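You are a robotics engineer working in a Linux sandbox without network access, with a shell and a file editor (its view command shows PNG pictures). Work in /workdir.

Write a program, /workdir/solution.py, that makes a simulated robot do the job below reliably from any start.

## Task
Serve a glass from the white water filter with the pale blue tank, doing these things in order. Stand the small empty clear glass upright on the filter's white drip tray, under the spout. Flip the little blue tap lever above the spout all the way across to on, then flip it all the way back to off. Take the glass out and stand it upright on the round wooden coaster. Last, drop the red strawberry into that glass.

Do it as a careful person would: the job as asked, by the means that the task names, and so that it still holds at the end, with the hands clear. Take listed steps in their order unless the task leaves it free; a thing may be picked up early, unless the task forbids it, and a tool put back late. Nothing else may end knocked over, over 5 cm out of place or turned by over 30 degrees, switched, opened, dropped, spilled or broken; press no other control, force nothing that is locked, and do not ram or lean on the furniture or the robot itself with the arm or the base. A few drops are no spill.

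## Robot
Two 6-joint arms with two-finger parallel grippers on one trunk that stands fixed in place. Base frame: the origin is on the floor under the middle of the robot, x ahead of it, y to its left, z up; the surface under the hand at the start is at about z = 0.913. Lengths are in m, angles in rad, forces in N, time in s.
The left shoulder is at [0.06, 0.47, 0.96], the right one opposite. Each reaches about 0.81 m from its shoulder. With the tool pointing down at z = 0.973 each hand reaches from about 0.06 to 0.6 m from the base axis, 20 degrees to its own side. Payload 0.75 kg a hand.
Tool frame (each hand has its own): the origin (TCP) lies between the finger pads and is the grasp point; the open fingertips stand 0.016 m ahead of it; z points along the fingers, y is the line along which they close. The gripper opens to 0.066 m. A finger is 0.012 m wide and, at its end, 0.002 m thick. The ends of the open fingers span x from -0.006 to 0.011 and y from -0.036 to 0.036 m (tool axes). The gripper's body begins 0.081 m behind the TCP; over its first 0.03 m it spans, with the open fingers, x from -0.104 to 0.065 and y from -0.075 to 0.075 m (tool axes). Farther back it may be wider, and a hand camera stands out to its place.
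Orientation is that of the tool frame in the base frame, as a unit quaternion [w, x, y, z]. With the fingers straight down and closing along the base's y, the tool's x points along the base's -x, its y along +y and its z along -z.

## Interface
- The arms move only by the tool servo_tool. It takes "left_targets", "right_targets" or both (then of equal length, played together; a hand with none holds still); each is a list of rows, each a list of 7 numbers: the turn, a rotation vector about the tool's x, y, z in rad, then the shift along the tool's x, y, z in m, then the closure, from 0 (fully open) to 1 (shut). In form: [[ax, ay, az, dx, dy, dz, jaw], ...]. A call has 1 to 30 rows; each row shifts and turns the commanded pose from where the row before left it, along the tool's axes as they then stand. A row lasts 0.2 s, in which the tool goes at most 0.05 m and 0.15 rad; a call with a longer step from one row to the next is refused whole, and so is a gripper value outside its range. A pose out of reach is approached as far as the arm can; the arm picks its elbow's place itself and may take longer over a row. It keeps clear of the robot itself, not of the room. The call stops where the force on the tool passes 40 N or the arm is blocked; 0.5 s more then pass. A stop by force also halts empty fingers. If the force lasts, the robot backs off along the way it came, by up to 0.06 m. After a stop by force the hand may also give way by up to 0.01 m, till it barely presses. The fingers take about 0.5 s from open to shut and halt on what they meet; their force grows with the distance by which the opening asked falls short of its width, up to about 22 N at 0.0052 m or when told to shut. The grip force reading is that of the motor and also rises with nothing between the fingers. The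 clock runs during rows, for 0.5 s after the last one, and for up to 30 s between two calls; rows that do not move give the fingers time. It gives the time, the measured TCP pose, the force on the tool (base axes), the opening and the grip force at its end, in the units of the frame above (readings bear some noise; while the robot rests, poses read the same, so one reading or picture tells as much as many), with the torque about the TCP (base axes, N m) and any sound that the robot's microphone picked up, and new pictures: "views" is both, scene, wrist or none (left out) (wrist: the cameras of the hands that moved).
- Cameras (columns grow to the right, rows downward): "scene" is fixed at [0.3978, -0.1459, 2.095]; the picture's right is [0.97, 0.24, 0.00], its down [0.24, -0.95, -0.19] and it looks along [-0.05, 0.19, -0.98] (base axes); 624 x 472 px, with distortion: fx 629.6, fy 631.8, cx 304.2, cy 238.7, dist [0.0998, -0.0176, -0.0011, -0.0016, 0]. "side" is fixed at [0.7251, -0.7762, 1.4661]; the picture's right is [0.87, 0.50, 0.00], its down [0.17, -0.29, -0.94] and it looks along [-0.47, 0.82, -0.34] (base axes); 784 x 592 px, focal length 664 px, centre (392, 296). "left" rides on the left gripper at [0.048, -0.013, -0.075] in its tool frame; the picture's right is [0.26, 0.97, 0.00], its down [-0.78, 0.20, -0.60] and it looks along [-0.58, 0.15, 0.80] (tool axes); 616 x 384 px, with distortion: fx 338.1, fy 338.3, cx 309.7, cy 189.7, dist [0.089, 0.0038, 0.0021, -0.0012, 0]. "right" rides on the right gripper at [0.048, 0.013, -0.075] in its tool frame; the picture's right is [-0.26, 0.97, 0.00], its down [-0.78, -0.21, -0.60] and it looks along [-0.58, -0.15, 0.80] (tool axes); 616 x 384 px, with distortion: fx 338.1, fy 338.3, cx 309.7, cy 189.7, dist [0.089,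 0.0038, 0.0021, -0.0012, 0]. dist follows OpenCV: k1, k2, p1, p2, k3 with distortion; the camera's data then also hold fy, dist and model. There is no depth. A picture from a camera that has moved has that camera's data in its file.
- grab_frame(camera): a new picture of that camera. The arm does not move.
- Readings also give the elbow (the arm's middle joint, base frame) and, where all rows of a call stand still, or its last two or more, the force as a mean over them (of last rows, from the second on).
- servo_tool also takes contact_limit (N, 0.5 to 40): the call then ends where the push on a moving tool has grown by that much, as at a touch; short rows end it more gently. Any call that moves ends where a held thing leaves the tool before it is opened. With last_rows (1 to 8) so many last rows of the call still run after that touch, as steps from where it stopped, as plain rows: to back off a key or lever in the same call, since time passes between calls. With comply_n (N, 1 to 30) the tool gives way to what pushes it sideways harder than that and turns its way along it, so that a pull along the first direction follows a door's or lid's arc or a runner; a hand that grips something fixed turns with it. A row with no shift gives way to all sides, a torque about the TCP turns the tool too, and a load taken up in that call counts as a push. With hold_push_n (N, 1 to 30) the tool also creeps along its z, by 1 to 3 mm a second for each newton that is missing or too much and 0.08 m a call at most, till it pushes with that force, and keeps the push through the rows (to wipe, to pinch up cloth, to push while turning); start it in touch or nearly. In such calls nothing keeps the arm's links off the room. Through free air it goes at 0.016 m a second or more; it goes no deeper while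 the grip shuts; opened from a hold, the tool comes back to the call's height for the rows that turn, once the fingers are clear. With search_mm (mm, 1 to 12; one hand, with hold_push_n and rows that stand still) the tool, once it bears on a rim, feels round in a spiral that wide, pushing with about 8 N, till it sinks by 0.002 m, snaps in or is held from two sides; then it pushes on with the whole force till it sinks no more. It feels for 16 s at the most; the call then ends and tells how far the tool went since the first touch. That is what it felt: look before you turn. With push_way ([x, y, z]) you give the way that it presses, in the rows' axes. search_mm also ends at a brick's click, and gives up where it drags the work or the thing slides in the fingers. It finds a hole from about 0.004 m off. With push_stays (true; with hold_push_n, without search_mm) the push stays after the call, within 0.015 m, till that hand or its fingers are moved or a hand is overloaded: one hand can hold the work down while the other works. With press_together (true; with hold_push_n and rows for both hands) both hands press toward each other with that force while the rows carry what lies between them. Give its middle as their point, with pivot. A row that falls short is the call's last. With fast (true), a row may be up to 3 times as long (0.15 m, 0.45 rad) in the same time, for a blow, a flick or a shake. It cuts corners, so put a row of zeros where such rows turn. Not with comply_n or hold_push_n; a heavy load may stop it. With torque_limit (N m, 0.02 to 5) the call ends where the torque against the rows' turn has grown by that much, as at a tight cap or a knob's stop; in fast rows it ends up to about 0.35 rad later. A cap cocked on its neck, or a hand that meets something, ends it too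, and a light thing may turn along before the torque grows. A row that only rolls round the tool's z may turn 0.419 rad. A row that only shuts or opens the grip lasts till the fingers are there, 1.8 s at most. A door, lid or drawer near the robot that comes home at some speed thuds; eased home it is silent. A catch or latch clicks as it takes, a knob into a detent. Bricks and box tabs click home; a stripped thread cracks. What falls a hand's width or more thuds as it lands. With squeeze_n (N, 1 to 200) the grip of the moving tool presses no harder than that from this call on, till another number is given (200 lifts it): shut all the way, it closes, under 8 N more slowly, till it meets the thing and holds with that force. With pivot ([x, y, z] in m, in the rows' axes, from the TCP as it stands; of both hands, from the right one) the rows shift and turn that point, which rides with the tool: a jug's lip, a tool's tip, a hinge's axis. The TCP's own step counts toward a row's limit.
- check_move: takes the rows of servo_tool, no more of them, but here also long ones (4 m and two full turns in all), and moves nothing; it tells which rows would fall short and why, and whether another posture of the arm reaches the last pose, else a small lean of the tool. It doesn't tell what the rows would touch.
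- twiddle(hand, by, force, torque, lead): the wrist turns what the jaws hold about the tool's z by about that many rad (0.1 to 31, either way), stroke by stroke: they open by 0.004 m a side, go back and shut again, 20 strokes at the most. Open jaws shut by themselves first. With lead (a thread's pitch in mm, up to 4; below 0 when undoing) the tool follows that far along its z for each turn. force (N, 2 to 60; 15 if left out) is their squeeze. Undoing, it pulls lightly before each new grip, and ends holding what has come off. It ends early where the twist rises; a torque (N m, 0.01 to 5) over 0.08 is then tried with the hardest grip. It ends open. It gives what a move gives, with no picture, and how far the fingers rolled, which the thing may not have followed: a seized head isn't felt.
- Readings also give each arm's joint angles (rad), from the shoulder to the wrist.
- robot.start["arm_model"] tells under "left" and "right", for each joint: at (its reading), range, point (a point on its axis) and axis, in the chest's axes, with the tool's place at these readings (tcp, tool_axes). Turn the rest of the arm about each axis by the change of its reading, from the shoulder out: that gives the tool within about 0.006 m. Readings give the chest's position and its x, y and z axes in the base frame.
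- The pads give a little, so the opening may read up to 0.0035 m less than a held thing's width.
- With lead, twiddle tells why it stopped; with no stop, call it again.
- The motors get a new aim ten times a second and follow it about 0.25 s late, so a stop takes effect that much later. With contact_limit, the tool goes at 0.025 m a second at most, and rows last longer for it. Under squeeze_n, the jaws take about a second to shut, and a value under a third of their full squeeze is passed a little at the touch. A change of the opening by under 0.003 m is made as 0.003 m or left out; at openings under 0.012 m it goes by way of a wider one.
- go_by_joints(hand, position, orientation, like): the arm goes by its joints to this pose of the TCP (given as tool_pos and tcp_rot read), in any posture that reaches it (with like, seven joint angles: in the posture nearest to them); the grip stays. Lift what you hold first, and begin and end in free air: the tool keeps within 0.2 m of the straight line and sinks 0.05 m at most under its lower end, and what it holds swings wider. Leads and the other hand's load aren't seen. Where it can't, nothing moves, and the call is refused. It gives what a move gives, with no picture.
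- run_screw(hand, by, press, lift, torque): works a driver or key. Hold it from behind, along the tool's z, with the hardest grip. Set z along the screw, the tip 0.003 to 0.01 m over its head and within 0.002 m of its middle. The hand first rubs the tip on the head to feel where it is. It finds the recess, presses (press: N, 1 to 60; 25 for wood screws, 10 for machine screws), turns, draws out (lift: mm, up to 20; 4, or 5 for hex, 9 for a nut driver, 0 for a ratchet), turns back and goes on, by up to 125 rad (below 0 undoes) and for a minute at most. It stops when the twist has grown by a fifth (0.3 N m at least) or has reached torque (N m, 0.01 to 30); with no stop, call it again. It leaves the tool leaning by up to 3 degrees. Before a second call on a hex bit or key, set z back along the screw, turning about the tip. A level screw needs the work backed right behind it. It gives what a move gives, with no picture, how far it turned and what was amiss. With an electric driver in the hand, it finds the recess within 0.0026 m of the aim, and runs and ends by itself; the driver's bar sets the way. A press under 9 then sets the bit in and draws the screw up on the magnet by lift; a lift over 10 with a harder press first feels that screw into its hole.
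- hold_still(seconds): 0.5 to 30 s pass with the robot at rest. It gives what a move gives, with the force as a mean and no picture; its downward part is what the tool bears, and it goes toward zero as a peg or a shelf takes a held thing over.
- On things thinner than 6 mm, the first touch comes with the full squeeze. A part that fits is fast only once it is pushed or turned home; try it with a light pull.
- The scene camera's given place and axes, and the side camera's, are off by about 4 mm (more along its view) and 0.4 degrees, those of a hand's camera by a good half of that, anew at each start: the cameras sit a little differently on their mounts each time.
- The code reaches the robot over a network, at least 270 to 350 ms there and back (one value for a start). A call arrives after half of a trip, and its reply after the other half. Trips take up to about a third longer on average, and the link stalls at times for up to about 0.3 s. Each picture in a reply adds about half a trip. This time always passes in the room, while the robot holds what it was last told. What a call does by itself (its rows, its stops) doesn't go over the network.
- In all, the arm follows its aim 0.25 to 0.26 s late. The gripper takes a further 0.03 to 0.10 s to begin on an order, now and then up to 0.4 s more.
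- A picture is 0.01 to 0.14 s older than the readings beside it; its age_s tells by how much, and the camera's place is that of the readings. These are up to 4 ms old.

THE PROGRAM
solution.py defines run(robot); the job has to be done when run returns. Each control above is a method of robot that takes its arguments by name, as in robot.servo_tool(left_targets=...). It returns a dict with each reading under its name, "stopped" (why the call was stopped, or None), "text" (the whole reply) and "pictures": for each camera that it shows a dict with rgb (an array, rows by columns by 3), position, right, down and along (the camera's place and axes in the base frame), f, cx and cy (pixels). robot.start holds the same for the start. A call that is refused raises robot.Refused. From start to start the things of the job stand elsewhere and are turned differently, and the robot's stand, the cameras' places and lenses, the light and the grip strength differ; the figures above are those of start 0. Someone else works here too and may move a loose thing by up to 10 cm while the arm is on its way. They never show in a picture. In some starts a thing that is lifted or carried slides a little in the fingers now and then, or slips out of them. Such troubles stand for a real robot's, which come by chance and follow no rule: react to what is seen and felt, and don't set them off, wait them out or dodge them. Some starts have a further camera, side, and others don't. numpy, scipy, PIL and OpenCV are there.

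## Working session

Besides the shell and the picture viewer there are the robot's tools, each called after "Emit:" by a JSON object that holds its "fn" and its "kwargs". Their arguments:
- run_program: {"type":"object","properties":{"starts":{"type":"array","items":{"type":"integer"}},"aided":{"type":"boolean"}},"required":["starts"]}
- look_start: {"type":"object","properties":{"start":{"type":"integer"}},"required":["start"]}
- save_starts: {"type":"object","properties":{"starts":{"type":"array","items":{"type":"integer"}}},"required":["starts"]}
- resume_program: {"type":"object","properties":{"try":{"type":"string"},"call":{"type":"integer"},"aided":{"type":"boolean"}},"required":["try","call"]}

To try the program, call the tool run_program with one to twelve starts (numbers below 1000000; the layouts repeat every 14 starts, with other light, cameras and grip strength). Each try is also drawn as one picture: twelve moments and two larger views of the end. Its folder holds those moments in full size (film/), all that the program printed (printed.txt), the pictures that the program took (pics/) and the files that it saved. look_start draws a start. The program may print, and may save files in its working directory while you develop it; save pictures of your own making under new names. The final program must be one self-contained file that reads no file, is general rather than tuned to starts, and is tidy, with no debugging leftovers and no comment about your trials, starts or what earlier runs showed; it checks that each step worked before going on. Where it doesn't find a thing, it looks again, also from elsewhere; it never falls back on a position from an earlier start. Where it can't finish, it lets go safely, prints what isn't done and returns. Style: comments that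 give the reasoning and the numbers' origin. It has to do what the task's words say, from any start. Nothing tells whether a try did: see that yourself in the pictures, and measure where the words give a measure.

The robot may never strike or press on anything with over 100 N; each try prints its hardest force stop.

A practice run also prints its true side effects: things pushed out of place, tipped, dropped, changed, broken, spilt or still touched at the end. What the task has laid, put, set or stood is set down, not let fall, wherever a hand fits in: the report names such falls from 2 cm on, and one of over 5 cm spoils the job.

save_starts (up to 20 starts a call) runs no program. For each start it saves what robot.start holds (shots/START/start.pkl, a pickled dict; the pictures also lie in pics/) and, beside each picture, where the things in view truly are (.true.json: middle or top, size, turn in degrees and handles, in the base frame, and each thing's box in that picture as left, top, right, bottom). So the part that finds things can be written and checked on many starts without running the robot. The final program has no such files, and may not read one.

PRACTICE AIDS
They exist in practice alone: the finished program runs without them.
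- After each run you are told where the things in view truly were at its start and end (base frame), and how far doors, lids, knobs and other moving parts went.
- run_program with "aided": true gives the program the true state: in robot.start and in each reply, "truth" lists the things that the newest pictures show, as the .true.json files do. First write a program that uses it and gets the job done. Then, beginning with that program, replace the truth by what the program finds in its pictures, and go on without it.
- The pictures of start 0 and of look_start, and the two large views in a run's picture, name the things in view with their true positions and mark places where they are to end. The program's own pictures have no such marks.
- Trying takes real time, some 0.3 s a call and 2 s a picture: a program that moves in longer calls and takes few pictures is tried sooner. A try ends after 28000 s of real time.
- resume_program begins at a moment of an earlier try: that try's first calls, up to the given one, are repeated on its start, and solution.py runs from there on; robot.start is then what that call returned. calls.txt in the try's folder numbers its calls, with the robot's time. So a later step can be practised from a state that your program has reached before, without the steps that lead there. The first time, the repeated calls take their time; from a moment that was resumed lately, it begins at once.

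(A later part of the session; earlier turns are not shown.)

```bash
cd /workdir; cat src/d_counter.py src/e_arm.py
```

```text
# ---------------------------------------------------------------------------------- the counter

def pattern(rgb, valid):
    """The counter's pattern without the light on it: local contrasts of brightness and hue."""
    r, g, b = np.moveaxis(np.log(rgb + 12), -1, 0)
    weight = np.float32(valid)
    tones = np.dstack([(r + g + b) / 3, r - b, 1.5 * g - 0.75 * (r + b)]) * weight[..., None]
    mean = blur(tones, 9) / (blur(weight, 9)[..., None] + 1e-4)
    return np.clip(tones - mean, -0.4, 0.4) * weight[..., None]


def open_up(mask, cells):
    kernel = cv2.getStructuringElement(cv2.MORPH_ELLIPSE, (cells, cells))
    return cv2.morphologyEx(np.uint8(mask), cv2.MORPH_OPEN, kernel) > 0


def distance_to(mask, step):
    return cv2.distanceTransform(np.uint8(~mask), cv2.DIST_L2, 5) * step


class Counter:
    """The overhead picture as a map: the pattern to steer by, and where other things stand."""

    def __init__(self, view, outlines):
        """`outlines` are point sets round the things that are known and handled by name."""
        self.grid = grid = Grid((0.14, -0.72), (0.90, 0.72), 0.002)
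        rgb, in_picture = grid.plan(view, COUNTER_Z)
        for outline in outlines:
            view.hide(outline, 2)
        self.valid = grid.plan(view, COUNTER_Z)[1]
        self.pattern = pattern(rgb, self.valid)

        # Whatever differs much from the counter's colour round about is something else.
        smooth = np.uint8(blur(rgb, 1.5))
        usual = smooth.copy()
        middle = self.valid & (abs(grid.x - 0.45) < 0.15) & (abs(grid.y) < 0.3)
        usual[~self.valid | (abs(grid.x - 0.47) > 0.2)] = np.median(smooth[middle], axis=0)
        tones = np.log(smooth + 10.0) - np.log(cv2.medianBlur(usual, 121) + 10.0)
        foreign = open_up(self.valid & ((np.ptp(tones, axis=2) > 0.35) | (tones.mean(2) > 0.35)), 4)

        # Patches that reach back to the robot are the floor beyond the counter's edge.  The others
        # are filled in, for jugs and cups show as rings.  What is under 56 mm across is a coloured
        # tile, a stain or too low to matter.
        floor, clutter = np.zeros((2, *foreign.shape), np.uint8)
        for outline in cv2.findContours(np.uint8(foreign), cv2.RETR_EXTERNAL,
                                        cv2.CHAIN_APPROX_SIMPLE)[0]:
            if grid.low[0] + outline[..., 0].min() * grid.step < 0.23:
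                cv2.fillPoly(floor, [outline], 1)
            elif cv2.contourArea(outline) * grid.step ** 2 < 0.02:
                cv2.fillConvexPoly(clutter, cv2.convexHull(outline), 1)
            else:
                cv2.fillPoly(clutter, [outline], 1)
        self.clutter_gap = distance_to(open_up(clutter, 28), grid.step)
        self.edge_gap = distance_to((floor > 0) | ~in_picture, grid.step)

    def matches(self, view, slack, half):
        """Pairs of points (as the view places a patch, as the map has it), within `slack` cells."""
        height = view.position[2] - COUNTER_Z
        reach = max(2.2 * height, 0.3)  # farther out the counter is seen too much from the side
        grid, margin = self.grid, half + slack
        low = np.maximum(np.round((view.position[:2] - reach - grid.low) / grid.step), 0).astype(int)
        size = int(2 * reach / grid.step)
        cells = np.s_[low[1]:low[1] + size, low[0]:low[0] + size]
        known, known_valid = self.pattern[cells], self.valid[cells]
        if min(known_valid.shape) <= 2 * margin:
            return np.zeros((0, 4))
        part = Grid(grid.low + low * grid.step, grid.low, grid.step)
        part.x, part.y = grid.x[cells], grid.y[cells]
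        rgb, valid = part.plan(view, COUNTER_Z)
        valid &= (part.distance(view.position) < reach)
        seen = pattern(rgb, valid)
        cover = cv2.blur(np.float32(valid & known_valid), (2 * half + 1,) * 2)
        stride = int(np.clip(np.sqrt(np.count_nonzero(cover > 0.75) / 150), 4, 14))
        pairs = []
        for i in range(margin, valid.shape[0] - margin, stride):
            for j in range(margin, valid.shape[1] - margin, stride):
                if cover[i, j] < 0.75:
                    continue
                fit = cv2.matchTemplate(
                    known[i - margin:i + margin + 1, j - margin:j + margin + 1],
                    seen[i - half:i + half + 1, j - half:j + half + 1], cv2.TM_CCOEFF_NORMED)
                a, b = np.unravel_index(fit.argmax(), fit.shape)
                if fit[a, b] > 0.4 and 0 < a < 2 * slack and 0 < b < 2 * slack:
                    shift = np.array([b + vertex(*fit[a, b - 1:b + 2]),
                                      a + vertex(*fit[a - 1:a + 2, b])]) - slack
                    here = np.array([part.x[i, j], part.y[i, j]])
                    pairs.append([*here, *(here + shift * grid.step)])
        return np.array(pairs).reshape(-1, 4)


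def vertex(before, peak, after):
    """Where the parabola through three values has its top, counted from the middle one."""
    return 0.5 * (before - after) / (before - 2 * peak + after - 1e-9)


# ---------------------------------------------------------------------------------- the arms

# Link sizes as robot.start["arm_model"] gives them; the upper arm leans forward at angle zero.
UPPER_ARM, UPPER_LEAN, FOREARM, WRIST_TO_TCP = 0.3058, 0.1962, 0.300, 0.1997

# Straight edges of the open finger on the tool's +y side, as pairs of ends in the tool frame.
FINGER_EDGES = np.array([
    [[9.9, 35.6, 10.4], [17.0, 49.3, -23.3]], [[8.9, 31.9, 12.8], [0.7, 31.6, 12.3]],
    [[0.5, 30.9, 7.3], [-32.5, 47.7, -29.7]], [[4.8, 34.1, -9.7], [11.7, 37.9, -45.6]],
    [[2.0, 34.2, -8.7], [-9.1, 37.1, -39.6]], [[10.4, 33.0, 7.8], [19.0, 37.7, -37.0]]]) / 1000
MIRROR = np.array([1, -1, 1])
OPEN_WIDTH = 0.066

# Stages of matching a picture with the map: how far a patch may lie off and half its size, in
# cells of 2 mm.  The wide search tells the tiles apart by their tones.  The narrow one is for a
# camera too low for that: it stays under half a tile, so that it cannot slip to the next.
WIDE_SEARCH, NARROW_SEARCH = ((24, 17), (5, 12), (3, 12)), ((5, 11), (3, 11))


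def aim(yaw, dip):
    """Tool axes with the fingers towards `yaw`, `dip` below level, and the camera on top."""
    return rot_z(yaw) @ rot_y(np.pi / 2 + dip) @ rot_z(np.pi)


class Arm:
    """Kinematics of one arm, with joint angles signed as those of the right one."""

    def __init__(self, side, start):
        model = start["arm_model"][side]
        self.side = side
        self.shoulder = np.array(start["chest position"]) + model["point"][1]
        self.signs = np.array([-1, 1, 1, -1, 1, -1]) if side == "left" else np.ones(6)
        self.limits = np.delete(np.array(model["range"]), 2, axis=0)
        self.stretch_cost = 7.0

    def elbow(self, joints):
        return self.shoulder + (rot_z(joints[0]) @ rot_y(joints[1] + UPPER_LEAN))[:, 2] * UPPER_ARM

    def pose(self, joints):
        forearm = rot_z(joints[0]) @ rot_y(joints[1] + joints[2])
        axes = forearm @ rot_z(joints[3]) @ rot_y(joints[4]) @ rot_z(joints[5])
        return axes, self.elbow(joints) + forearm[:, 2] * FOREARM + axes[:, 2] * WRIST_TO_TCP

    def joints(self, axes, position):
        """Angles with the elbow up and the wrist bent forward, for one pose or an array of them.

        A pose out of reach gives the stretched arm."""
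        x, y, z = np.moveaxis(position - axes[..., 2] * WRIST_TO_TCP - self.shoulder, -1, 0)
        span = np.minimum(np.sqrt(x * x + y * y + z * z), UPPER_ARM + FOREARM - 1e-6)
        waist, slope = np.arctan2(y, x), np.arctan2(np.hypot(x, y), z)
        upper = slope - np.arccos((UPPER_ARM ** 2 + span ** 2 - FOREARM ** 2) / (2 * UPPER_ARM * span))
        fore = slope + np.arccos((FOREARM ** 2 + span ** 2 - UPPER_ARM ** 2) / (2 * FOREARM * span))
        forearm = Rotation.from_euler("ZY", np.stack([waist, fore], -1)).as_matrix()
        m = np.swapaxes(forearm, -1, -2) @ axes
        return np.stack([waist, upper - UPPER_LEAN, fore - upper + UPPER_LEAN,
                         np.arctan2(m[..., 1, 2], m[..., 0, 2]), np.arccos(np.clip(m[..., 2, 2], -1, 1)),
                         np.arctan2(m[..., 2, 1], -m[..., 2, 0])], -1)

    def strain(self, joints):
        """A cost for awkward postures; infinite for those that are not to be used.

        With the elbow nearly straight, the joints' friction alone reads as almost the 40 N that
        stop a move.  With the wrist nearly straight, its two rolls race."""
        room = np.minimum(joints - self.limits[:, 0], self.limits[:, 1] - joints).min(-1)
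        elbow, wrist = joints[..., 2], joints[..., 4]
        cost = (self.stretch_cost * ramp(elbow, 66 * DEG, 40 * DEG) ** 2
                + 2 * ramp(elbow, 135 * DEG, 155 * DEG) ** 2
                + 2 * ramp(wrist, 35 * DEG, 12 * DEG) ** 2 + 2 * ramp(room, 30 * DEG, 8 * DEG) ** 2)
        unfit = (room < 8 * DEG) | (elbow < 40 * DEG) | (elbow > 155 * DEG) | (wrist < 12 * DEG)
        return np.where(unfit, np.inf, cost)

    def lag(self, joints):
        """Reading minus command of each joint while it turns the minus way and the plus way.

        Shoulder and elbow lag only while they lift, the shoulder more the farther out it holds
        the arm; the others lag a little both ways."""
        out = apart(self.pose(joints)[1], self.shoulder)
        return np.array([[0.15, 0.3 + 3.4 * out, 1.1, 0.2, 0.2, 0.2],
                         [-0.15, 0.05, -0.1, -0.2, -0.2, -0.2]]) * DEG


def between(a, b, step=0.012, angle=0.05):
    """Evenly spaced poses from a (left out) to b."""
    swing = turn_vector(b[0] @ a[0].T)
    count = int(max(np.linalg.norm(b[1] - a[1]) / step, np.linalg.norm(swing) / angle) + 1)
    return [(turn(swing * t) @ a[0], a[1] + (b[1] - a[1]) * t)
            for t in np.arange(1, count + 1) / count]


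def camera_error(view):
    """Shift and turn of a wrist camera on its mount, from where its picture shows the open fingers.

    `view` is placed in the tool frame.  The mount can be off by more than the room beside the glass."""
    grey = np.log(blur(np.float32(view.rgb), 1.0) + 10).mean(2)
    slope = np.dstack([cv2.Sobel(grey, -1, 1, 0), cv2.Sobel(grey, -1, 0, 1)]) / 8
    edges = np.concatenate([FINGER_EDGES, FINGER_EDGES * MIRROR])
    points = np.linspace(edges[:, 0], edges[:, 1], 24, axis=1)
    ends = view.pixels(edges)
    normals = (ends[:, 1] - ends[:, 0])[:, ::-1] * (1, -1)
    normals /= np.linalg.norm(normals, axis=1, keepdims=True)

    # Roughly: the shift, out to five times its usual size, at which most edges show.
    shifts = np.mgrid[-10:10.1, -8:8.1:0.8, -10:10.1].reshape(3, -1).T / 1000
    found = view.sample(blur(slope, 1.2), points[:, ::2].reshape(-1, 3) - shifts[:, None])
    contrast = np.einsum("seki,ei->se", found.reshape(len(shifts), len(edges), 12, 2), normals) / 12
    error = np.r_[shifts[np.tanh(abs(contrast) / 0.02).sum(1).argmax()], 0, 0, 0]

    # Finely: where the edges truly lie in the picture, in three stretches each.
    position, axes = view.position, view.axes
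    view.position = position + error[:3]
    offsets, owners, pixels = np.arange(-4, 4.1, 0.5), [], []
    for edge, line in enumerate(view.pixels(points)):
        for stretch in np.split(line, 3):
            uv = np.float32(stretch[:, None] + offsets[:, None] * normals[edge])
            across = cv2.remap(slope, uv[..., 0], uv[..., 1], cv2.INTER_LINEAR) @ normals[edge]
            strength = abs(across.mean(0))
            k = strength.argmax()
            if 0 < k < len(offsets) - 1 and strength[k] > 0.012:
                owners.append(edge)
                pixels.append(stretch[4] + normals[edge] * (offsets[k] + vertex(*strength[k - 1:k + 2]) / 2))
    view.position = position
    if len(pixels) < 18:
        return None
    rays = view.rays(pixels)

    def misfit(e):
        planes = np.cross(*np.moveaxis(edges[owners] - position - e[:3], 1, 0))
        off = (planes * (rays @ turn(e[3:]).T)).sum(1) / np.linalg.norm(planes, axis=1)
        return np.r_[off * view.lens[0, 0] / 0.5, e[:3] / 0.003, e[3:] / 0.003]

    fit = least_squares(misfit, error, loss="soft_l1", x_scale=0.002)
    return (turn(fit.x[3:]) @ axes, position + fit.x[:3]) if np.median(abs(fit.fun)) < 1.5 else None


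class Hand(Arm):
    """An arm as it is driven: poses given to it and told by it are true ones, in the map's frame."""

    def __init__(self, robot, side):
        super().__init__(side, robot.start)
        self.robot, self.reply = robot, robot.start
        self.command = self.read_pose()
        self.home = self.read_joints()
        self.jaw = 0.0
        self.lag_bias = np.zeros((2, 6))
        self.error = np.zeros(6)  # true minus read: the turn about the tool's axes, then the shift
        self.error_known_at = None  # the joint angles at the last match with the map
        self.mount = None
        self.calibrate(robot.start["pictures"][side])

    def read_pose(self):
        w, x, y, z = self.reply[self.side + "_tcp_rot"]
        return Rotation.from_quat([x, y, z, w]).as_matrix(), np.array(self.reply[self.side + "_tool_pos"])

    def read_joints(self):
        return np.delete(self.reply[self.side + "_joint angles"], 2) * self.signs

    def width(self):
        return self.reply[self.side + "_width"]

    def true_pose(self, error=None):
        error = self.error if error is None else error
        axes, position = self.read_pose()
        return axes @ turn(error[:3]), position + error[3:]

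    def calibrate(self, picture):
        view = View(picture)
        axes, position = self.read_pose()
        view.axes, view.position = axes.T @ view.axes, axes.T @ (view.position - position)
        measured = camera_error(view)
        self.calibrated = measured is not None
        self.mount = measured or (view.axes, view.position)

    # ------------------------------------------------------------------------------ moving

    def joints_for(self, axes, position):
        """The joint readings at which the hand truly has this pose."""
        return self.joints(axes @ turn(self.error[:3]).T, position - self.error[3:])

    def joint_errors(self):
        """The reading's error as offsets of the joints, which hold roughly in other postures too."""
        return self.joints(*self.true_pose()) - self.joints(*self.read_pose())

    def check_stop(self):
        if self.reply["stopped"]:
            self.command = self.read_pose()
            if self.read_joints()[2] < 60 * DEG:  # friction may have done it: stretch less from now on
                self.stretch_cost *= 2
            raise Trouble(self.reply["stopped"])

    def swing(self, joints):
        """Go to a posture by the joints; for long ways and big turns of the wrist, in free air."""
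        axes, position = self.pose(joints)
        true_axes, true_position = self.pose(joints + self.joint_errors())
        x, y, z, w = Rotation.from_matrix(axes).as_quat()
        try:
            self.reply = self.robot.go_by_joints(
                hand=self.side, position=position.tolist(), orientation=[w, x, y, z],
                like=np.insert(joints * self.signs, 2, 0).tolist())
        except self.robot.Refused as refusal:
            raise Trouble(str(refusal)) from refusal
        self.command, self.error_known_at = (axes, position), None
        self.error = np.r_[turn_vector(axes.T @ true_axes), true_position - position]
        self.check_stop()

    def commands_along(self, poses):
        """Commands that take the true hand through the poses, the joints' lag allowed for."""
        joints = self.read_joints()
        lag = joints - self.joints(*self.command)
        turned, way, commands = np.zeros(6), np.zeros(6), []
        for pose in poses:
            target = self.joints_for(*pose)
            step, joints = target - joints, target
            turned = np.where(step * way < 0, 0, turned) + abs(step)
            way = np.where(step == 0, way, np.sign(step))
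            minus, plus = self.lag(joints) + self.lag_bias
            # A joint that is to stay within a fifth of a degree is left stuck where it is.
            lag += ramp(turned, 0.05 * DEG, 0.2 * DEG) * (np.where(way > 0, plus, minus) - lag)
            commands.append(self.pose(joints - lag))
        return commands, way * (turned > 0.6 * DEG)

    def send(self, commands, look, end_width=None, **options):
        """Play commanded poses, one a row; then take the fingers to `end_width`, if one is given."""
        rows = []
        for command in commands:
            for axes, position in between(self.command, command, 0.045, 0.14):
                before, origin = self.command
                rows.append([*turn_vector(before.T @ axes).tolist(),
                             *(before.T @ (position - origin)).tolist(), self.jaw])
                self.command = axes, position
        if end_width is not None:
            self.jaw = float(1 - end_width / OPEN_WIDTH)
            rows.append([0.0] * 6 + [self.jaw])
        for first in range(0, len(rows), 30):
            views = "wrist" if look and first + 30 >= len(rows) else "none"
            self.reply = self.robot.servo_tool(**{self.side + "_targets": rows[first:first + 30]},
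                                               views=views, **options)
            self.check_stop()

    def move(self, *poses, step=0.012, look=True, in_air=True, end_width=None):
        """Move along straight lines through true poses, `step` a row."""
        stations = [self.true_pose(), *poses]
        path = [p for a, b in zip(stations, stations[1:]) for p in between(a, b, step, 5 * step)]
        commands, ways = self.commands_along(path)
        self.send(commands, look, end_width)
        if in_air:  # joints that have just been turning show their lag under the present load
            joints = self.read_joints()
            extra = joints - self.joints(*self.command) - self.lag(joints)
            self.lag_bias += 0.5 * np.array([ways < 0, ways > 0]) * (
                np.clip(extra, -DEG, DEG) - self.lag_bias)

    def set_fingers(self, width, squeeze=200, look=False):
        """Open or close to this width, pressing with `squeeze` newtons at most (200: no limit)."""
        self.send([], look, width, squeeze_n=squeeze)

    # ------------------------------------------------------------------------------ seeing

    def place_camera(self, view, error):
        axes, position = self.true_pose(error)
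        view.axes, view.position = axes @ self.mount[0], position + axes @ self.mount[1]

    def finger_outlines(self):
        """Corner points of each finger and of the carriage that it sits on, in the tool frame."""
        finger = [[11, 32, 15], [11, 37, 15], [-2, 31, 15], [-3, 36, 14], [19, 37, -40],
                  [19, 52, -26], [-36, 48, -32], [-30, 40, -45], [-20, 66, -30]]
        carriage = [[17, 42, -28], [17, 110, -30], [-40, 110, -30], [-40, 46, -36], [20, 42, -50]]
        shift = np.array([0, (self.width() - OPEN_WIDTH) / 2, 0])
        return [(np.array(part) / 1000 + shift) * side
                for part in (finger, carriage) for side in (1, MIRROR)]

    def look(self, counter, outlines=()):
        """The newest wrist picture, truly placed; `outlines` are things that hide the counter."""
        picture = self.reply["pictures"].pop(self.side, None)
        picture = picture or self.robot.grab_frame(camera=self.side)["pictures"][self.side]
        if not self.calibrated and self.jaw == 0:
            self.calibrate(picture)
        view = View(picture)
        view.axes, view.position = self.mount
        for outline in self.finger_outlines():
            view.hide(outline, 3)
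        joints = self.read_joints()
        if self.error_known_at is not None and abs(joints - self.error_known_at).max() < 0.6:
            doubt = np.repeat([1.2 * DEG, 0.004], 3)  # what the play of the joints adds in a move
            searches = [(self.error, WIDE_SEARCH), (self.error, NARROW_SEARCH)]
        else:
            doubt = np.repeat([5 * DEG, 0.015], 3)  # all that the readings may be off
            tilts = np.vstack([np.zeros(6), np.eye(6)[:2], -np.eye(6)[:2]]) * 5 * DEG
            searches = [(guess, WIDE_SEARCH) for guess in (self.error, *tilts)]
        found = (self.match(view, counter, outlines, *search, doubt) for search in searches)
        error = next((error for error in found if error is not None), None)
        view.matched = error is not None
        if view.matched:
            self.error, self.error_known_at = error, joints
        self.place_camera(view, self.error)
        return view

    def match(self, view, counter, outlines, error, stages, doubt):
        """Search from `error` for the error at which the picture lies on the map; None if it won't."""
        fingers = view.free
        for slack, half in stages:
            self.place_camera(view, error)
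            view.free = fingers.copy()
            for outline in outlines:
                view.hide(outline, 4)
            pairs = counter.matches(view, slack, half)
            view.free = fingers
            if len(pairs) >= 10 and slack > 5:
                agree = cv2.findHomography(pairs[:, :2], pairs[:, 2:], cv2.RANSAC, 0.003)[1]
                pairs = pairs[agree.ravel() > 0]
            if len(pairs) < 10:
                return None
            pixels = view.pixels(np.c_[pairs[:, :2], np.full(len(pairs), COUNTER_Z)])

            def misfit(e):
                self.place_camera(view, e)
                off = (view.on_level(pixels, COUNTER_Z)[:, :2] - pairs[:, 2:]).ravel() / 0.001
                # Patches overlap about ninefold, so each counts a third as much as it seems to.
                return np.r_[np.sign(off) * np.sqrt(np.log1p(off ** 2)) / 2, (e - self.error) / doubt]

            error = least_squares(misfit, error, x_scale=doubt).x
            self.place_camera(view, error)
            good = np.linalg.norm(view.on_level(pixels, COUNTER_Z)[:, :2] - pairs[:, 2:], axis=1) < 0.0013
        count, share = (40, 0.7) if stages is WIDE_SEARCH else (12, 0.5)  # wide ones can fit by chance
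        plausible = np.linalg.norm(error[:3]) < 14 * DEG and np.linalg.norm(error[3:]) < 0.055
        return error if good.sum() >= count and good.mean() > share and plausible else None
```

```bash
cd /workdir; cat src/f_plan.py
```

```text
# ---------------------------------------------------------------------------------- planning

def hand_balls(side, width):
    """Balls that fill the hand, as rows of x, y, z and radius in the tool frame; fingertips first."""
    finger = np.array([[3, 3, 9, 7], [2, 8, -10, 12], [11, 13, -35, 12], [-15, 16, -35, 13],
                       [13, 22, -62, 18], [-20, 22, -62, 18]]) / 1000 + (0, width / 2, 0, 0)
    fingers = np.stack([finger, finger * (1, -1, 1, 1)], 1).reshape(-1, 4)
    rail = [[x, y, -102, 24] for x in (-14, 8) for y in (-54, 0, 54)]
    camera = [[53, -14 if side == "left" else 14, -82, 12]]
    housing = [[-88, y, -117, 26] for y in (-10, 10)] + [[-55, 0, -118, 18]]
    wrist = [[0, 0, -150, 36], [0, 0, -200, 36]]
    return np.vstack([fingers, np.array(rail + camera + housing + wrist) / 1000])


def box_gap(points, low, high):
    out = np.maximum(np.array(low) - points, points - np.array(high))
    return np.linalg.norm(np.maximum(out, 0), axis=-1) + np.minimum(out.max(-1), 0)


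def cylinder_gap(points, foot, radius, height):
    out = np.stack([np.linalg.norm(points[..., :2] - foot[:2], axis=-1) - radius,
                    points[..., 2] - foot[2] - height], -1)
    return np.linalg.norm(np.maximum(out, 0), axis=-1) + np.minimum(out.max(-1), 0)


class Thing:
    """A loose, round thing.  `foot` is the middle of its underside, or None while it is lost."""

    def __init__(self, name, radius, height, shape=cylinder, colour=None):
        self.name, self.radius, self.height = name, radius, height
        self.shape, self.colour = shape, colour
        self.foot = None
        self.seen_at = None  # where it was last held or clearly seen from near
        self.not_at = []  # places where a wrist camera has looked for it in vain
        self.tried_from = []  # hands and yaws of the attempts to get at it

    def lose(self):
        self.not_at.append(self.foot)
        self.foot = None

    def outline(self, foot=None):
        return self.shape(self.foot if foot is None else foot, self.radius, self.height)

    def balls(self):
        """Balls that about fill it, with its foot as the origin."""
        small = 0.012
        centres = [ring(6) * (self.radius - small) + UP * z for z in (small, self.height - small)]
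        return np.c_[np.vstack(centres), np.full(12, small)]


class Grip:
    """A way of holding a thing.  Its stations are the place of the thing's foot and the hand's yaw."""

    def __init__(self, hand, thing, dip, offset, opening):
        """`offset` leads from the TCP to the foot: ahead, to the left and up."""
        self.hand, self.thing, self.dip, self.opening = hand, thing, dip, opening
        self.offset = np.array(offset, float)
        self.taken_from = None
        self.unseen = 0  # pictures in a row that did not show how the thing sits in the hand

    def pose(self, station, back=0.0):
        """The hand's pose at a station, or `back` before it on the way in.

        The way in is steeper than the fingers, which keeps the thing in the camera's view."""
        yaw, slope = station[3], self.dip + 15 * DEG
        away = back * np.array([-np.cos(slope), 0, np.sin(slope)])
        return aim(yaw, self.dip), station[:3] + rot_z(yaw) @ (away - self.offset)

    def station(self):
        """The station at which the hand truly is."""
        axes, position = self.hand.true_pose()
        yaw = np.arctan2(axes[0, 1], -axes[1, 1])
        return np.r_[position + axes @ aim(0, self.dip).T @ self.offset, yaw]

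    def holds_at(self, foot):
        """Take note of where the thing truly sits in the hand."""
        axes, position = self.hand.true_pose()
        self.offset = aim(0, self.dip) @ axes.T @ (foot - position)

    def load(self):
        balls = self.thing.balls()
        return np.c_[(balls[:, :3] + self.offset) @ aim(0, self.dip), balls[:, 3]]


class Room:
    """What is known to stand on the counter, and how near a hand would come to it."""

    CLUTTER_TOP = COUNTER_Z + 0.19  # heights are not seen from above: take that of a tall jug
    WAY_IN = 0.13  # a hand is steered by its camera from this far before a thing

    def __init__(self):
        self.filter = self.counter = None
        self.glass = Thing("glass", GLASS_R, GLASS_H)
        self.coaster = Thing("coaster", COASTER_R, COASTER_Z - COUNTER_Z, colour=woodiness)
        self.berry = Thing("strawberry", BERRY_R, BERRY_H, ellipsoid, redness)

    def things(self, but=None):
        return [t for t in (self.glass, self.coaster, self.berry) if t.foot is not None and t.name != but]

    def outlines(self):
        tank = self.filter.to_room(cylinder(TANK_FOOT, TANK_R, TANK_H))
        return [tank, *map(self.filter.corners, FILTER_BOXES), *(t.outline() for t in self.things())]

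    def hide_spout(self, view):
        """Mark the spout as hiding what is behind it, with 1.5 mm to spare on every side."""
        for part in ("spout", "nozzle"):
            low, high = FILTER_BOXES[part]
            view.hide(self.filter.to_room(box_corners(np.add(low, -0.0015), np.add(high, 0.0015))), 2)

    def tray_gap(self, points):
        """How far points lie beside the filter's foot, as seen from above."""
        low, high = FILTER_BOXES["tray"]
        return box_gap(self.filter.to_own(points)[..., :2], low[:2], high[:2])

    def support(self, points):
        """The height of what a thing would stand on at these points."""
        level = np.where(self.tray_gap(points) < 0, TRAY_Z, COUNTER_Z)
        if self.coaster.foot is None:
            return level
        on_coaster = np.linalg.norm((points - self.coaster.foot)[..., :2], axis=-1) < COASTER_R
        return np.where(on_coaster, COASTER_Z, level)

    def free_spots(self, thing):
        """Places on the bare counter, within reach of both hands, where a thing may be put by."""
        spots = lattice((330, -210, 0), (505, 210, 0), 35) + UP * COUNTER_Z
        gaps = [self.tray_gap(spots)] + [self.counter.grid.value(gap, spots) - 0.015
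                                         for gap in (self.counter.clutter_gap, self.counter.edge_gap)]
        gaps += [cylinder_gap(spots, t.foot, t.radius, t.height) for t in self.things(thing.name)]
        return list(spots[np.min(gaps, axis=0) > GLASS_R + 0.02])

    def bears_glass(self, place):
        """Whether the glass would stand level here, well away from any edge."""
        return (np.ptp(self.support(place + ring(24) * (GLASS_BASE_R + 0.008))) == 0
                and self.counter.grid.value(self.counter.edge_gap, place) > 0.05)

    # ------------------------------------------------------------------------------ costs

    def crowding(self, poses, balls, but=None, low_balls=0, margin=0.0):
        """Cost of each pose for coming near things; infinite where a ball would touch one.

        The first `low_balls` are meant to come close to what they are over."""
        axes, positions = poses
        centres, radii = positions[:, None] + np.einsum("nij,bj->nbi", axes, balls[:, :3]), balls[:, 3]
        own = self.filter.to_own(centres)
        gaps = [(box_gap(own, *box), 0.022, part == "tray")
                for part, box in FILTER_BOXES.items() if part != but]
        gaps += [(cylinder_gap(centres, t.foot, t.radius, t.height), 0.03, t is self.coaster)
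                 for t in self.things(but)]
        gaps += [(cylinder_gap(own, TANK_FOOT, TANK_R, TANK_H), 0.022, False),
                 (centres[..., 2] - COUNTER_Z, 0.025, True)]
        cost = 0
        for gap, wanted, flat in gaps:
            gap = (gap - radii)[:, low_balls if flat else 0:].min(1)
            cost = cost + np.where(gap < 0.003, np.inf, 3 * ramp(gap, wanted + margin, 0) ** 2)
        # The clutter's outlines are too wide rather than too narrow, so they only cost.
        beside = self.counter.grid.value(self.counter.clutter_gap, centres)
        gap = (np.hypot(beside, np.maximum(centres[..., 2] - self.CLUTTER_TOP, 0)) - radii).min(1)
        return cost + 12 * ramp(gap, 0.04 + margin, -0.03) ** 2

    def costs(self, grip, poses, loaded=False):
        """Cost of each pose, and the side of its stop that the wrist's roll is on there."""
        poses = tuple(np.array(part) for part in zip(*poses))
        load = grip.load() if loaded else np.zeros((0, 4))
        balls = np.vstack([load, hand_balls(grip.hand.side, grip.opening)])
        joints = grip.hand.joints_for(*poses)
        return (grip.hand.strain(joints) + self.crowding(poses, balls, grip.thing.name, len(load) + 4),
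                np.sign(joints[:, 5]))

    def ways_in(self, grip, foot, yaws=np.arange(-100, 101, 10) * DEG):
        """The yaws from which the grip can be brought to a place, as (cost, yaw, side), best first."""
        backs = 0, 0.03, 0.07, self.WAY_IN
        poses = [grip.pose(np.r_[foot, yaw], back) for yaw in yaws for back in backs]
        costs, sides = (a.reshape(len(yaws), -1) for a in self.costs(grip, poses))
        costs = np.where(np.ptp(sides, axis=1) == 0, costs.max(1), np.inf)
        # A new attempt should see the thing from another side.
        costs += [0.6 * grip.thing.tried_from.count((grip.hand.side, yaw)) for yaw in yaws]
        return sorted(way for way in zip(costs, yaws, sides[:, 0]) if way[0] < np.inf)

    def route(self, grip, start, end):
        """The cheapest way to carry between stations, straight or by a corner: (cost, stations)."""
        rises = (0, 0.03, 0.06) if abs(end[2] - start[2]) > 0.03 else (0,)
        best = np.inf, None
        for shift in itertools.product((0, -0.05, -0.1, -0.16, 0.05, 0.1), (0, -0.07, 0.07), rises, [0]):
            corners = np.array([start, (start + end) / 2 + shift, end])
            lengths = np.linalg.norm(np.diff(corners, axis=0) * (1, 1, 1, 0.15), axis=1)
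            if 3 * lengths.sum() >= best[0]:
                continue
            path = np.vstack([np.linspace(a, b, int(length / 0.012) + 2)[1:]
                              for a, b, length in zip(corners, corners[1:], lengths)])
            costs, sides = self.costs(grip, [grip.pose(station) for station in path], True)
            cost = 3 * lengths.sum() + costs.max() / 2 + costs.mean()
            if cost < best[0] and np.ptp(sides) == 0:
                best = cost, path
        return best

    def passage(self, hand, start, end):
        """Postures to swing through to the posture `end`, the shoulder drawn back as need be."""
        options = []
        for lift in np.array([0, 15, 30, 45]) * DEG:
            back = np.array([0, -lift, 0, 0, 0, 0])
            corners = [start, start + back, end + back, end] if lift else [start, end]
            # Legs are kept short so that the robot has no room to choose a way of its own.
            path = [q for a, b in zip(corners, corners[1:])
                    for q in np.linspace(a, b, int(abs(b - a).max() / 1.1) + 2)[1:]]
            poses = [hand.pose(q) for a, b in zip(corners, corners[1:]) for q in np.linspace(a, b, 25)]
            costs = self.crowding(tuple(np.array(part) for part in zip(*poses)),
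                                  hand_balls(hand.side, OPEN_WIDTH), margin=0.04)
            options.append((np.minimum(costs, 50).max() + np.minimum(costs, 50).mean() + 2 * lift, path))
        return min(options, key=lambda option: option[0])[1]


def pairings(here, there):
    """Pairs of ways in that the wrist can join without passing its stop, as (cost, yaw, yaw)."""
    return sorted((cost_a + cost_b + 0.2 * abs(yaw_a - yaw_b), yaw_a, yaw_b)
                  for cost_a, yaw_a, side_a in here for cost_b, yaw_b, side_b in there
                  if side_a == side_b)
```

```bash
cd /workdir; sed -n 1,330p src/g_job.py
```

```text
# ---------------------------------------------------------------------------------- the job

WORK_MIDDLE = np.array([0.42, 0, COUNTER_Z])  # of the part of the counter that the hands reach
GRIP_DEPTH = 0.022  # the fingers hold the glass this far under its rim
CARRY_Z = (TRAY_Z + FILTER_BOXES["nozzle"][0][2] - GLASS_H) / 2  # as clear of tray as of nozzle
LEVER_GAP = 0.020  # the fingers' opening round the lever: room to go in, and little idle travel
BERRY_SQUEEZE = 4  # newtons; soft fruit dents from about 7


class Job:
    def __init__(self, robot):
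        self.robot, self.room = robot, Room()
        self.hands = [Hand(robot, side) for side in ("left", "right")]
        self.grip = None  # the grip with which a hand is at a thing, or holds it
        self.holding = False
        self.flipped_on = False
        self.glass_guesses = []
        self.lever = Thing("lever", 0.005, 0.023)

    # ------------------------------------------------------------------------------ looking

    def picture(self, camera):
        view = View(self.robot.grab_frame(camera=camera)["pictures"][camera])
        for hand in self.hands:
            axes, position = hand.true_pose()
            for *centre, radius in hand_balls(hand.side, hand.width()):
                view.hide(ellipsoid(position + axes @ centre - UP * radius, radius, 2 * radius), 6)
        return view

    def look(self, hand):
        return hand.look(self.room.counter, self.room.outlines())

    def survey(self):
        """Map the counter from above, and find the filter and whatever is lost."""
        room = self.room
        for hand in self.hands:
            self.park(hand)
        view = self.picture("scene")
        others = (self.picture(camera) for camera in self.robot.start["pictures"])
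        found = (find_filter(v) for v in itertools.chain([view], others))
        room.filter = next(filter(None, found), room.filter)
        if room.filter is None:
            raise Trouble("no camera shows the water filter")
        self.glance(view)
        room.counter = Counter(view, room.outlines())
        self.glass_guesses = self.guess_glass(view)
        if room.glass.foot is None and not room.glass.not_at and self.glass_guesses:
            room.glass.foot = self.glass_guesses[0]
            room.counter = Counter(view, room.outlines())

    def glance(self, view):
        """Bring the coaster and the strawberry up to date from the overhead picture."""
        for thing in (self.room.coaster, self.room.berry):
            places = find_outline(view, thing.colour, thing.outline(WORK_MIDDLE), WORK_MIDDLE, 0.55, 0.002, 4)
            ranked = [(score * roundness(view, foot + UP * thing.height / 2, thing.radius)
                       * 0.7 ** sum(apart(foot, place) < 0.02 for place in thing.not_at), *foot)
                      for score, foot in places if foot[0] < 0.75]
            score, *foot = max(ranked, default=(0,))
            # Only a clear sight overrules what is known: an arm or the glass may be over the thing.
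            if score > (0.25 if thing.foot is None else 0.45):
                if thing.foot is None or apart(foot, thing.foot) > 0.012:
                    thing.foot = np.array(foot)

    def guess_glass(self, view):
        """Where the overhead picture shows a rim over bare counter; a wrist camera has to confirm it."""
        room, grid = self.room, work_grid(0.0015)
        points = np.dstack([grid.x, grid.y, np.zeros_like(grid.x)])
        bare = ((grid.x < 0.72) & (room.tray_gap(points) > 0.02)
                & (room.counter.grid.value(room.counter.clutter_gap, points) > 0.02)
                & (room.counter.grid.value(room.counter.edge_gap, points) > 0.025))
        # The thick base shows as a disc that is paler than the counter round it.
        grey = np.log(grid.plan(view, COUNTER_Z + 0.008)[0].min(2) + 10)
        base = ramp(grid.disc_mean(grey, 0, 0.018) - grid.disc_mean(grey, 0.026, 0.042), 0, 0.15)
        # Among the appliances at the back and the sides, much else is round and clear.
        remote = ramp(grid.distance(WORK_MIDDLE), 0.2, 0.45)
        scores = (ring_scores(view, grid, COUNTER_Z + GLASS_H) + 0.1 * base - 0.15 * remote) * bare
        for place in room.glass.not_at:
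            scores[grid.distance(place) < 0.02] *= 0.7
        return [foot for score, foot in grid.peaks(scores, COUNTER_Z, 3, 0.06) if score > 0.15]

    def glass_sightings(self, view, near, reach):
        """What looks most like the glass within `reach` and right at `near`, as (score, foot)."""
        room = self.room
        room.hide_spout(view)
        grid = Grid.around(near, reach + 0.035, 0.001)
        support = room.support(np.dstack([grid.x, grid.y, np.zeros_like(grid.x)]))
        within = grid.distance(near) <= reach
        for level in np.unique(support[within]):
            z = level + GLASS_H
            rings = ring_scores(view, grid, z) * (within & (support == level))
            tops = [top for _, top in grid.peaks(rings, z, 2, 0.01)]
            if level == room.support(near):
                tops.append(at_height(near, z))
            for top in tops:
                edges, middle = fit_rim(view, top)
                top = view.on_level(view.pixels(middle), z)[0]  # the level is surer than the rim's size
                ring_score = rings[grid.distance(top) < 0.002].max(initial=0)
                yield (2 * ring_score + 3 * edges + flanks(view, top - UP * GLASS_H)) / 6, top - UP * GLASS_H

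    def spot_glass(self, view, near, reach, least=0.5):
        """The glass's foot, or None.  A glass in full view scores about 0.7, an empty place 0.2."""
        glass, sightings = self.room.glass, []
        for score, foot in self.glass_sightings(view, near, reach):
            # Where it was last seen, it need not show as well as it must to be found anew.
            known = glass.seen_at is not None and apart(foot, glass.seen_at) < 0.008
            sightings.append((score + 0.1 * known, foot))
        score, foot = max(sightings, key=lambda sighting: sighting[0])
        if score > least + 0.06:
            glass.seen_at = foot
        return foot if score > least else None

    def spot(self, thing, view, near, reach=0.13):
        """The thing's foot if a wrist picture shows it within `reach`, which allows for a shove."""
        room = self.room
        if thing is room.glass:
            return self.spot_glass(view, near, reach)
        near = at_height(near, COUNTER_Z if thing is room.coaster else room.support(near))
        for reach, step in ((reach, 0.0015), (0.01, 0.0007)):  # the outline depends on the place
            score, near = find_outline(view, thing.colour, thing.outline(near), near, reach, step)[0]
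        if score > (0.45 if thing is room.coaster else 0.62):  # a glass breaks up the coaster's edge
            return near
        if thing is room.berry and room.glass.foot is not None:
            inside = room.glass.foot + UP * 0.008
            score, near = find_outline(view, pinkness, thing.outline(inside), inside, 0.02, 0.001)[0]
            return near if score > 0.45 else None
        return None

    def follow(self, thing, view):
        """Find the thing again in a wrist picture and tell how far it has moved."""
        foot = self.spot(thing, view, thing.foot)
        if foot is None:
            thing.lose()
            raise Trouble(f"the {thing.name} is not where it was")
        before, thing.foot = thing.foot, foot
        return apart(foot, before)

    def follow_tray(self, view):
        """Place the filter by the dark ring round its grille, if the picture shows that."""
        place = self.room.filter
        grid = Grid.around(place.origin, GRILLE_R + 0.025, 0.001)
        scores = ring_scores(view, grid, TRAY_Z, GRILLE_R) * (grid.distance(place.origin) < 0.015)
        score, middle = grid.peaks(scores, 0, 1, 0)[0]
        if score > 0.35:
            place.origin = middle
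        return score > 0.35

    def locate(self, thing):
        """If the thing is lost, look for it: from above, then with a wrist camera place by place."""
        room = self.room
        if thing.foot is not None:
            return
        self.survey()
        places = [*([] if thing.seen_at is None else [thing.seen_at]),
                  *(self.glass_guesses if thing is room.glass else []), *thing.not_at[-1:],
                  self.under_spout(),
                  *((x, y) for x in (0.36, 0.54) for y in (0, -0.18, 0.18, -0.36, 0.36))]
        for place in places:
            if thing.foot is not None:
                return
            place = at_height(place, COUNTER_Z)
            # From 0.2 m the camera takes in a wide patch, and the hand stays above an unseen glass.
            poses = [(grip, grip.pose(np.r_[place, yaw], 0.2))
                     for grip in self.grips(room.glass) for yaw in np.arange(-90, 91, 15) * DEG]
            costs = [room.costs(grip, [pose])[0][0] for grip, pose in poses]
            grip, pose = poses[np.argmin(costs)]
            if min(costs) < 4:
                self.travel(grip.hand, pose)
                thing.foot = self.spot(thing, self.look(grip.hand), place, 0.16)
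        if thing.foot is None:
            raise Trouble(f"no camera shows the {thing.name}")

    # ------------------------------------------------------------------------------ getting about

    def withdraw(self):
        """Back off from the thing that a hand is at, the way it came."""
        grip, self.grip = self.grip, None
        if grip is not None:
            station = grip.station()
            grip.hand.move(grip.pose(station, 0.03), look=False)
            grip.hand.move(grip.pose(station, 0.11), step=0.025, look=not grip.hand.jaw)
            if grip.hand.jaw:  # open fingers leave the camera the widest view
                grip.hand.set_fingers(OPEN_WIDTH, look=True)

    def swing(self, hand, joints):
        self.withdraw()
        if abs(joints - hand.read_joints()).max() > 3 * DEG:
            for posture in self.room.passage(hand, hand.read_joints(), joints):
                hand.swing(posture)

    def park(self, hand):
        self.swing(hand, hand.home)

    def travel(self, hand, pose):
        """Bring a hand to a pose in free air, with the other one out of its way."""
        for other in self.hands:
            if other is not hand:
                self.park(other)
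        self.swing(hand, hand.joints(*pose) - hand.joint_errors())

    def come_near(self, grip, yaw, find):
        """Bring a hand to where it sees the thing; `find` tells how far a picture shifts it."""
        hand, thing = grip.hand, grip.thing
        thing.tried_from.append((hand.side, yaw))
        self.travel(hand, grip.pose(np.r_[thing.foot, yaw], self.room.WAY_IN))
        view = self.look(hand)
        shift = find(view)
        if not view.matched:
            raise Trouble("the wrist picture does not match the counter")
        if shift > 0.025 or not self.room.ways_in(grip, thing.foot, [yaw]):
            raise Trouble(f"the {thing.name} is not quite where it was thought to be")
        if abs(hand.width() - grip.opening) > 0.003:
            hand.set_fingers(grip.opening)
        self.grip = grip

    def close_in(self, yaw, find, backs, side_tolerance):
        """Bring the fingers round the thing by way of these distances, looking at each."""
        grip, hand, thing = self.grip, self.grip.hand, self.grip.thing
        for back in backs:
            for _ in range(3):
                hand.move(grip.pose(np.r_[thing.foot, yaw], back))
                if find(self.look(hand)) > 0.01:
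                    raise Trouble(f"the {thing.name} has moved")
                goal = grip.pose(np.r_[thing.foot, yaw], back)[1]
                miss = abs((hand.true_pose()[1] - goal) @ rot_z(yaw))
                # Far out there is time to make up for a miss in the next step.
                if (miss < np.array([0.003, side_tolerance, 0.003]) + 0.1 * back).all():
                    break
            if miss.max() > 0.006 + 0.1 * back:
                raise Trouble(f"the hand does not get to the {thing.name}")

    # ------------------------------------------------------------------------------ carrying

    def grips(self, thing):
        """The ways of holding a thing.  Only flat ones pass under the spout; steep ones reach near."""
        if thing is self.room.glass:
            return [Grip(hand, thing, dip * DEG, (0.004, 0, GRIP_DEPTH - GLASS_H), OPEN_WIDTH)
                    for hand in self.hands for dip in (25, 30, 35, 45)]
        # The fruit's middle goes 6 mm ahead of the TCP, which keeps the fingertips off the counter.
        return [Grip(hand, thing, dip, 0.006 * aim(0, dip)[:, 2] - UP * BERRY_H / 2, 0.052)
                for hand in self.hands for dip in np.array([50, 60, 75]) * DEG]

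    def lifted(self, thing, foot, yaw):
        """The station from which a carry starts or at which it ends."""
        if thing is self.room.glass:
            return np.r_[foot[:2], CARRY_Z, yaw]
        return np.r_[foot + UP * 0.035, yaw]

    def plan(self, thing, start, end):
        """The best way for one hand to take a thing from start to end: (cost, grip, yaw, yaw)."""
        room = self.room
        options = [(*pair, grip) for grip in self.grips(thing)
                   for pair in pairings(room.ways_in(grip, start), room.ways_in(grip, end))[:3]]
        best = np.inf, None, None, None
        for cost, yaw, end_yaw, grip in sorted(options, key=lambda option: option[0])[:10]:
            if cost < best[0]:
                cost += room.route(grip, self.lifted(thing, start, yaw), self.lifted(thing, end, end_yaw))[0]
                if cost < best[0]:
                    best = cost, grip, yaw, end_yaw
        return best

    def relay_spot(self, thing, end):
        """A free spot at which the thing can change hands or grips on its way: (cost, spot)."""
        room, grips = self.room, self.grips(thing)
        ends = [[room.ways_in(grip, place)[:8] for grip in grips] for place in (thing.foot, end)]
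        options = []
        for spot in room.free_spots(thing):
            ways = [room.ways_in(grip, spot) for grip in grips]
            options.append((sum(min((pair[0] for a, b in zip(side, ways) for pair in pairings(a, b)[:1]),
                                    default=np.inf) for side in ends)
                            + 3 * (apart(thing.foot, spot) + apart(spot, end)), spot))
        spots = [spot for cost, spot in sorted(options, key=lambda option: option[0])[:4] if cost < np.inf]
        return min(((self.plan(thing, thing.foot, spot)[0] + self.plan(thing, spot, end)[0], spot)
                    for spot in spots), key=lambda option: option[0], default=(np.inf, None))

    def pick(self, grip, yaw):
        hand, thing = grip.hand, grip.thing
        is_glass = thing is self.room.glass
        backs = (0.095, 0.068, 0.045, 0.028, 0.013, 0) if is_glass else (0.085, 0.05, 0.022, 0)
        find = functools.partial(self.follow, thing)
        self.come_near(grip, yaw, find)
        self.close_in(yaw, find, backs, 0.0015 if is_glass else 0.003)
        grip.taken_from = thing.foot
        grip.holds_at(thing.foot)
        grip.offset[1] = 0  # the fingers centre it
        if is_glass:  # 12 mm under its width gives the full squeeze
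            hand.set_fingers(2 * GLASS_R - 0.012, look=True)
        else:
            hand.set_fingers(0, BERRY_SQUEEZE, look=True)
        self.holding = True
        self.check_hold(self.look(hand))
        thing.tried_from = []

    def still_held(self):
        """Whether the fingers stand as wide as the thing; their pads give by some millimetres."""
        return abs(self.grip.hand.width() + 0.004 - 2 * self.grip.thing.radius) < 0.0055

    def check_hold(self, view):
        """See that the thing is still in the fingers, and where it sits there."""
        grip, thing = self.grip, self.grip.thing
        if not self.still_held():
            raise Trouble(f"the {thing.name} is not in the fingers")
        station = grip.station()
        if thing is self.room.glass:
            self.room.hide_spout(view)
            rim = station[:3] + UP * GLASS_H
            edges, middle = fit_rim(view, rim, lattice((-4, -4, -12), (4, 4, 4), 0.8))
            if edges < 0.56:  # it may have slid far: down, and out towards the fingertips
                far = fit_rim(view, rim, lattice((-6, -2.4, -44), (24, 2.4, 4), 0.8) @ rot_z(station[3]).T)
                edges, middle = far if far[0] > 0.56 else (edges, middle)
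            # Chance fits reach 0.5, so a weaker one counts only where the rim was expected.
            if edges > (0.45 if np.linalg.norm(middle - rim) < 0.004 else 0.54):
                grip.holds_at(middle - UP * GLASS_H)
                grip.unseen = 0
            elif apart(rim, self.under_spout()) > 0.06:  # nearer, the spout hides most of the rim
                grip.unseen += 1
        thing.foot = thing.seen_at = grip.station()[:3]

    def hold_is_poor(self):
        """Whether the glass hangs by the last of its rim or by the fingertips, or sits who knows how."""
        ahead, _, up = self.grip.offset
        return self.grip.thing is self.room.glass and (
            up + GLASS_H < 0.005 or ahead > 0.014 or self.grip.unseen > 1)

    def go_with_load(self, stations, **options):
        grip = self.grip
        grip.hand.move(*(grip.pose(station) for station in stations), **options)
        grip.thing.foot = grip.station()[:3]
        view = self.look(grip.hand)
```

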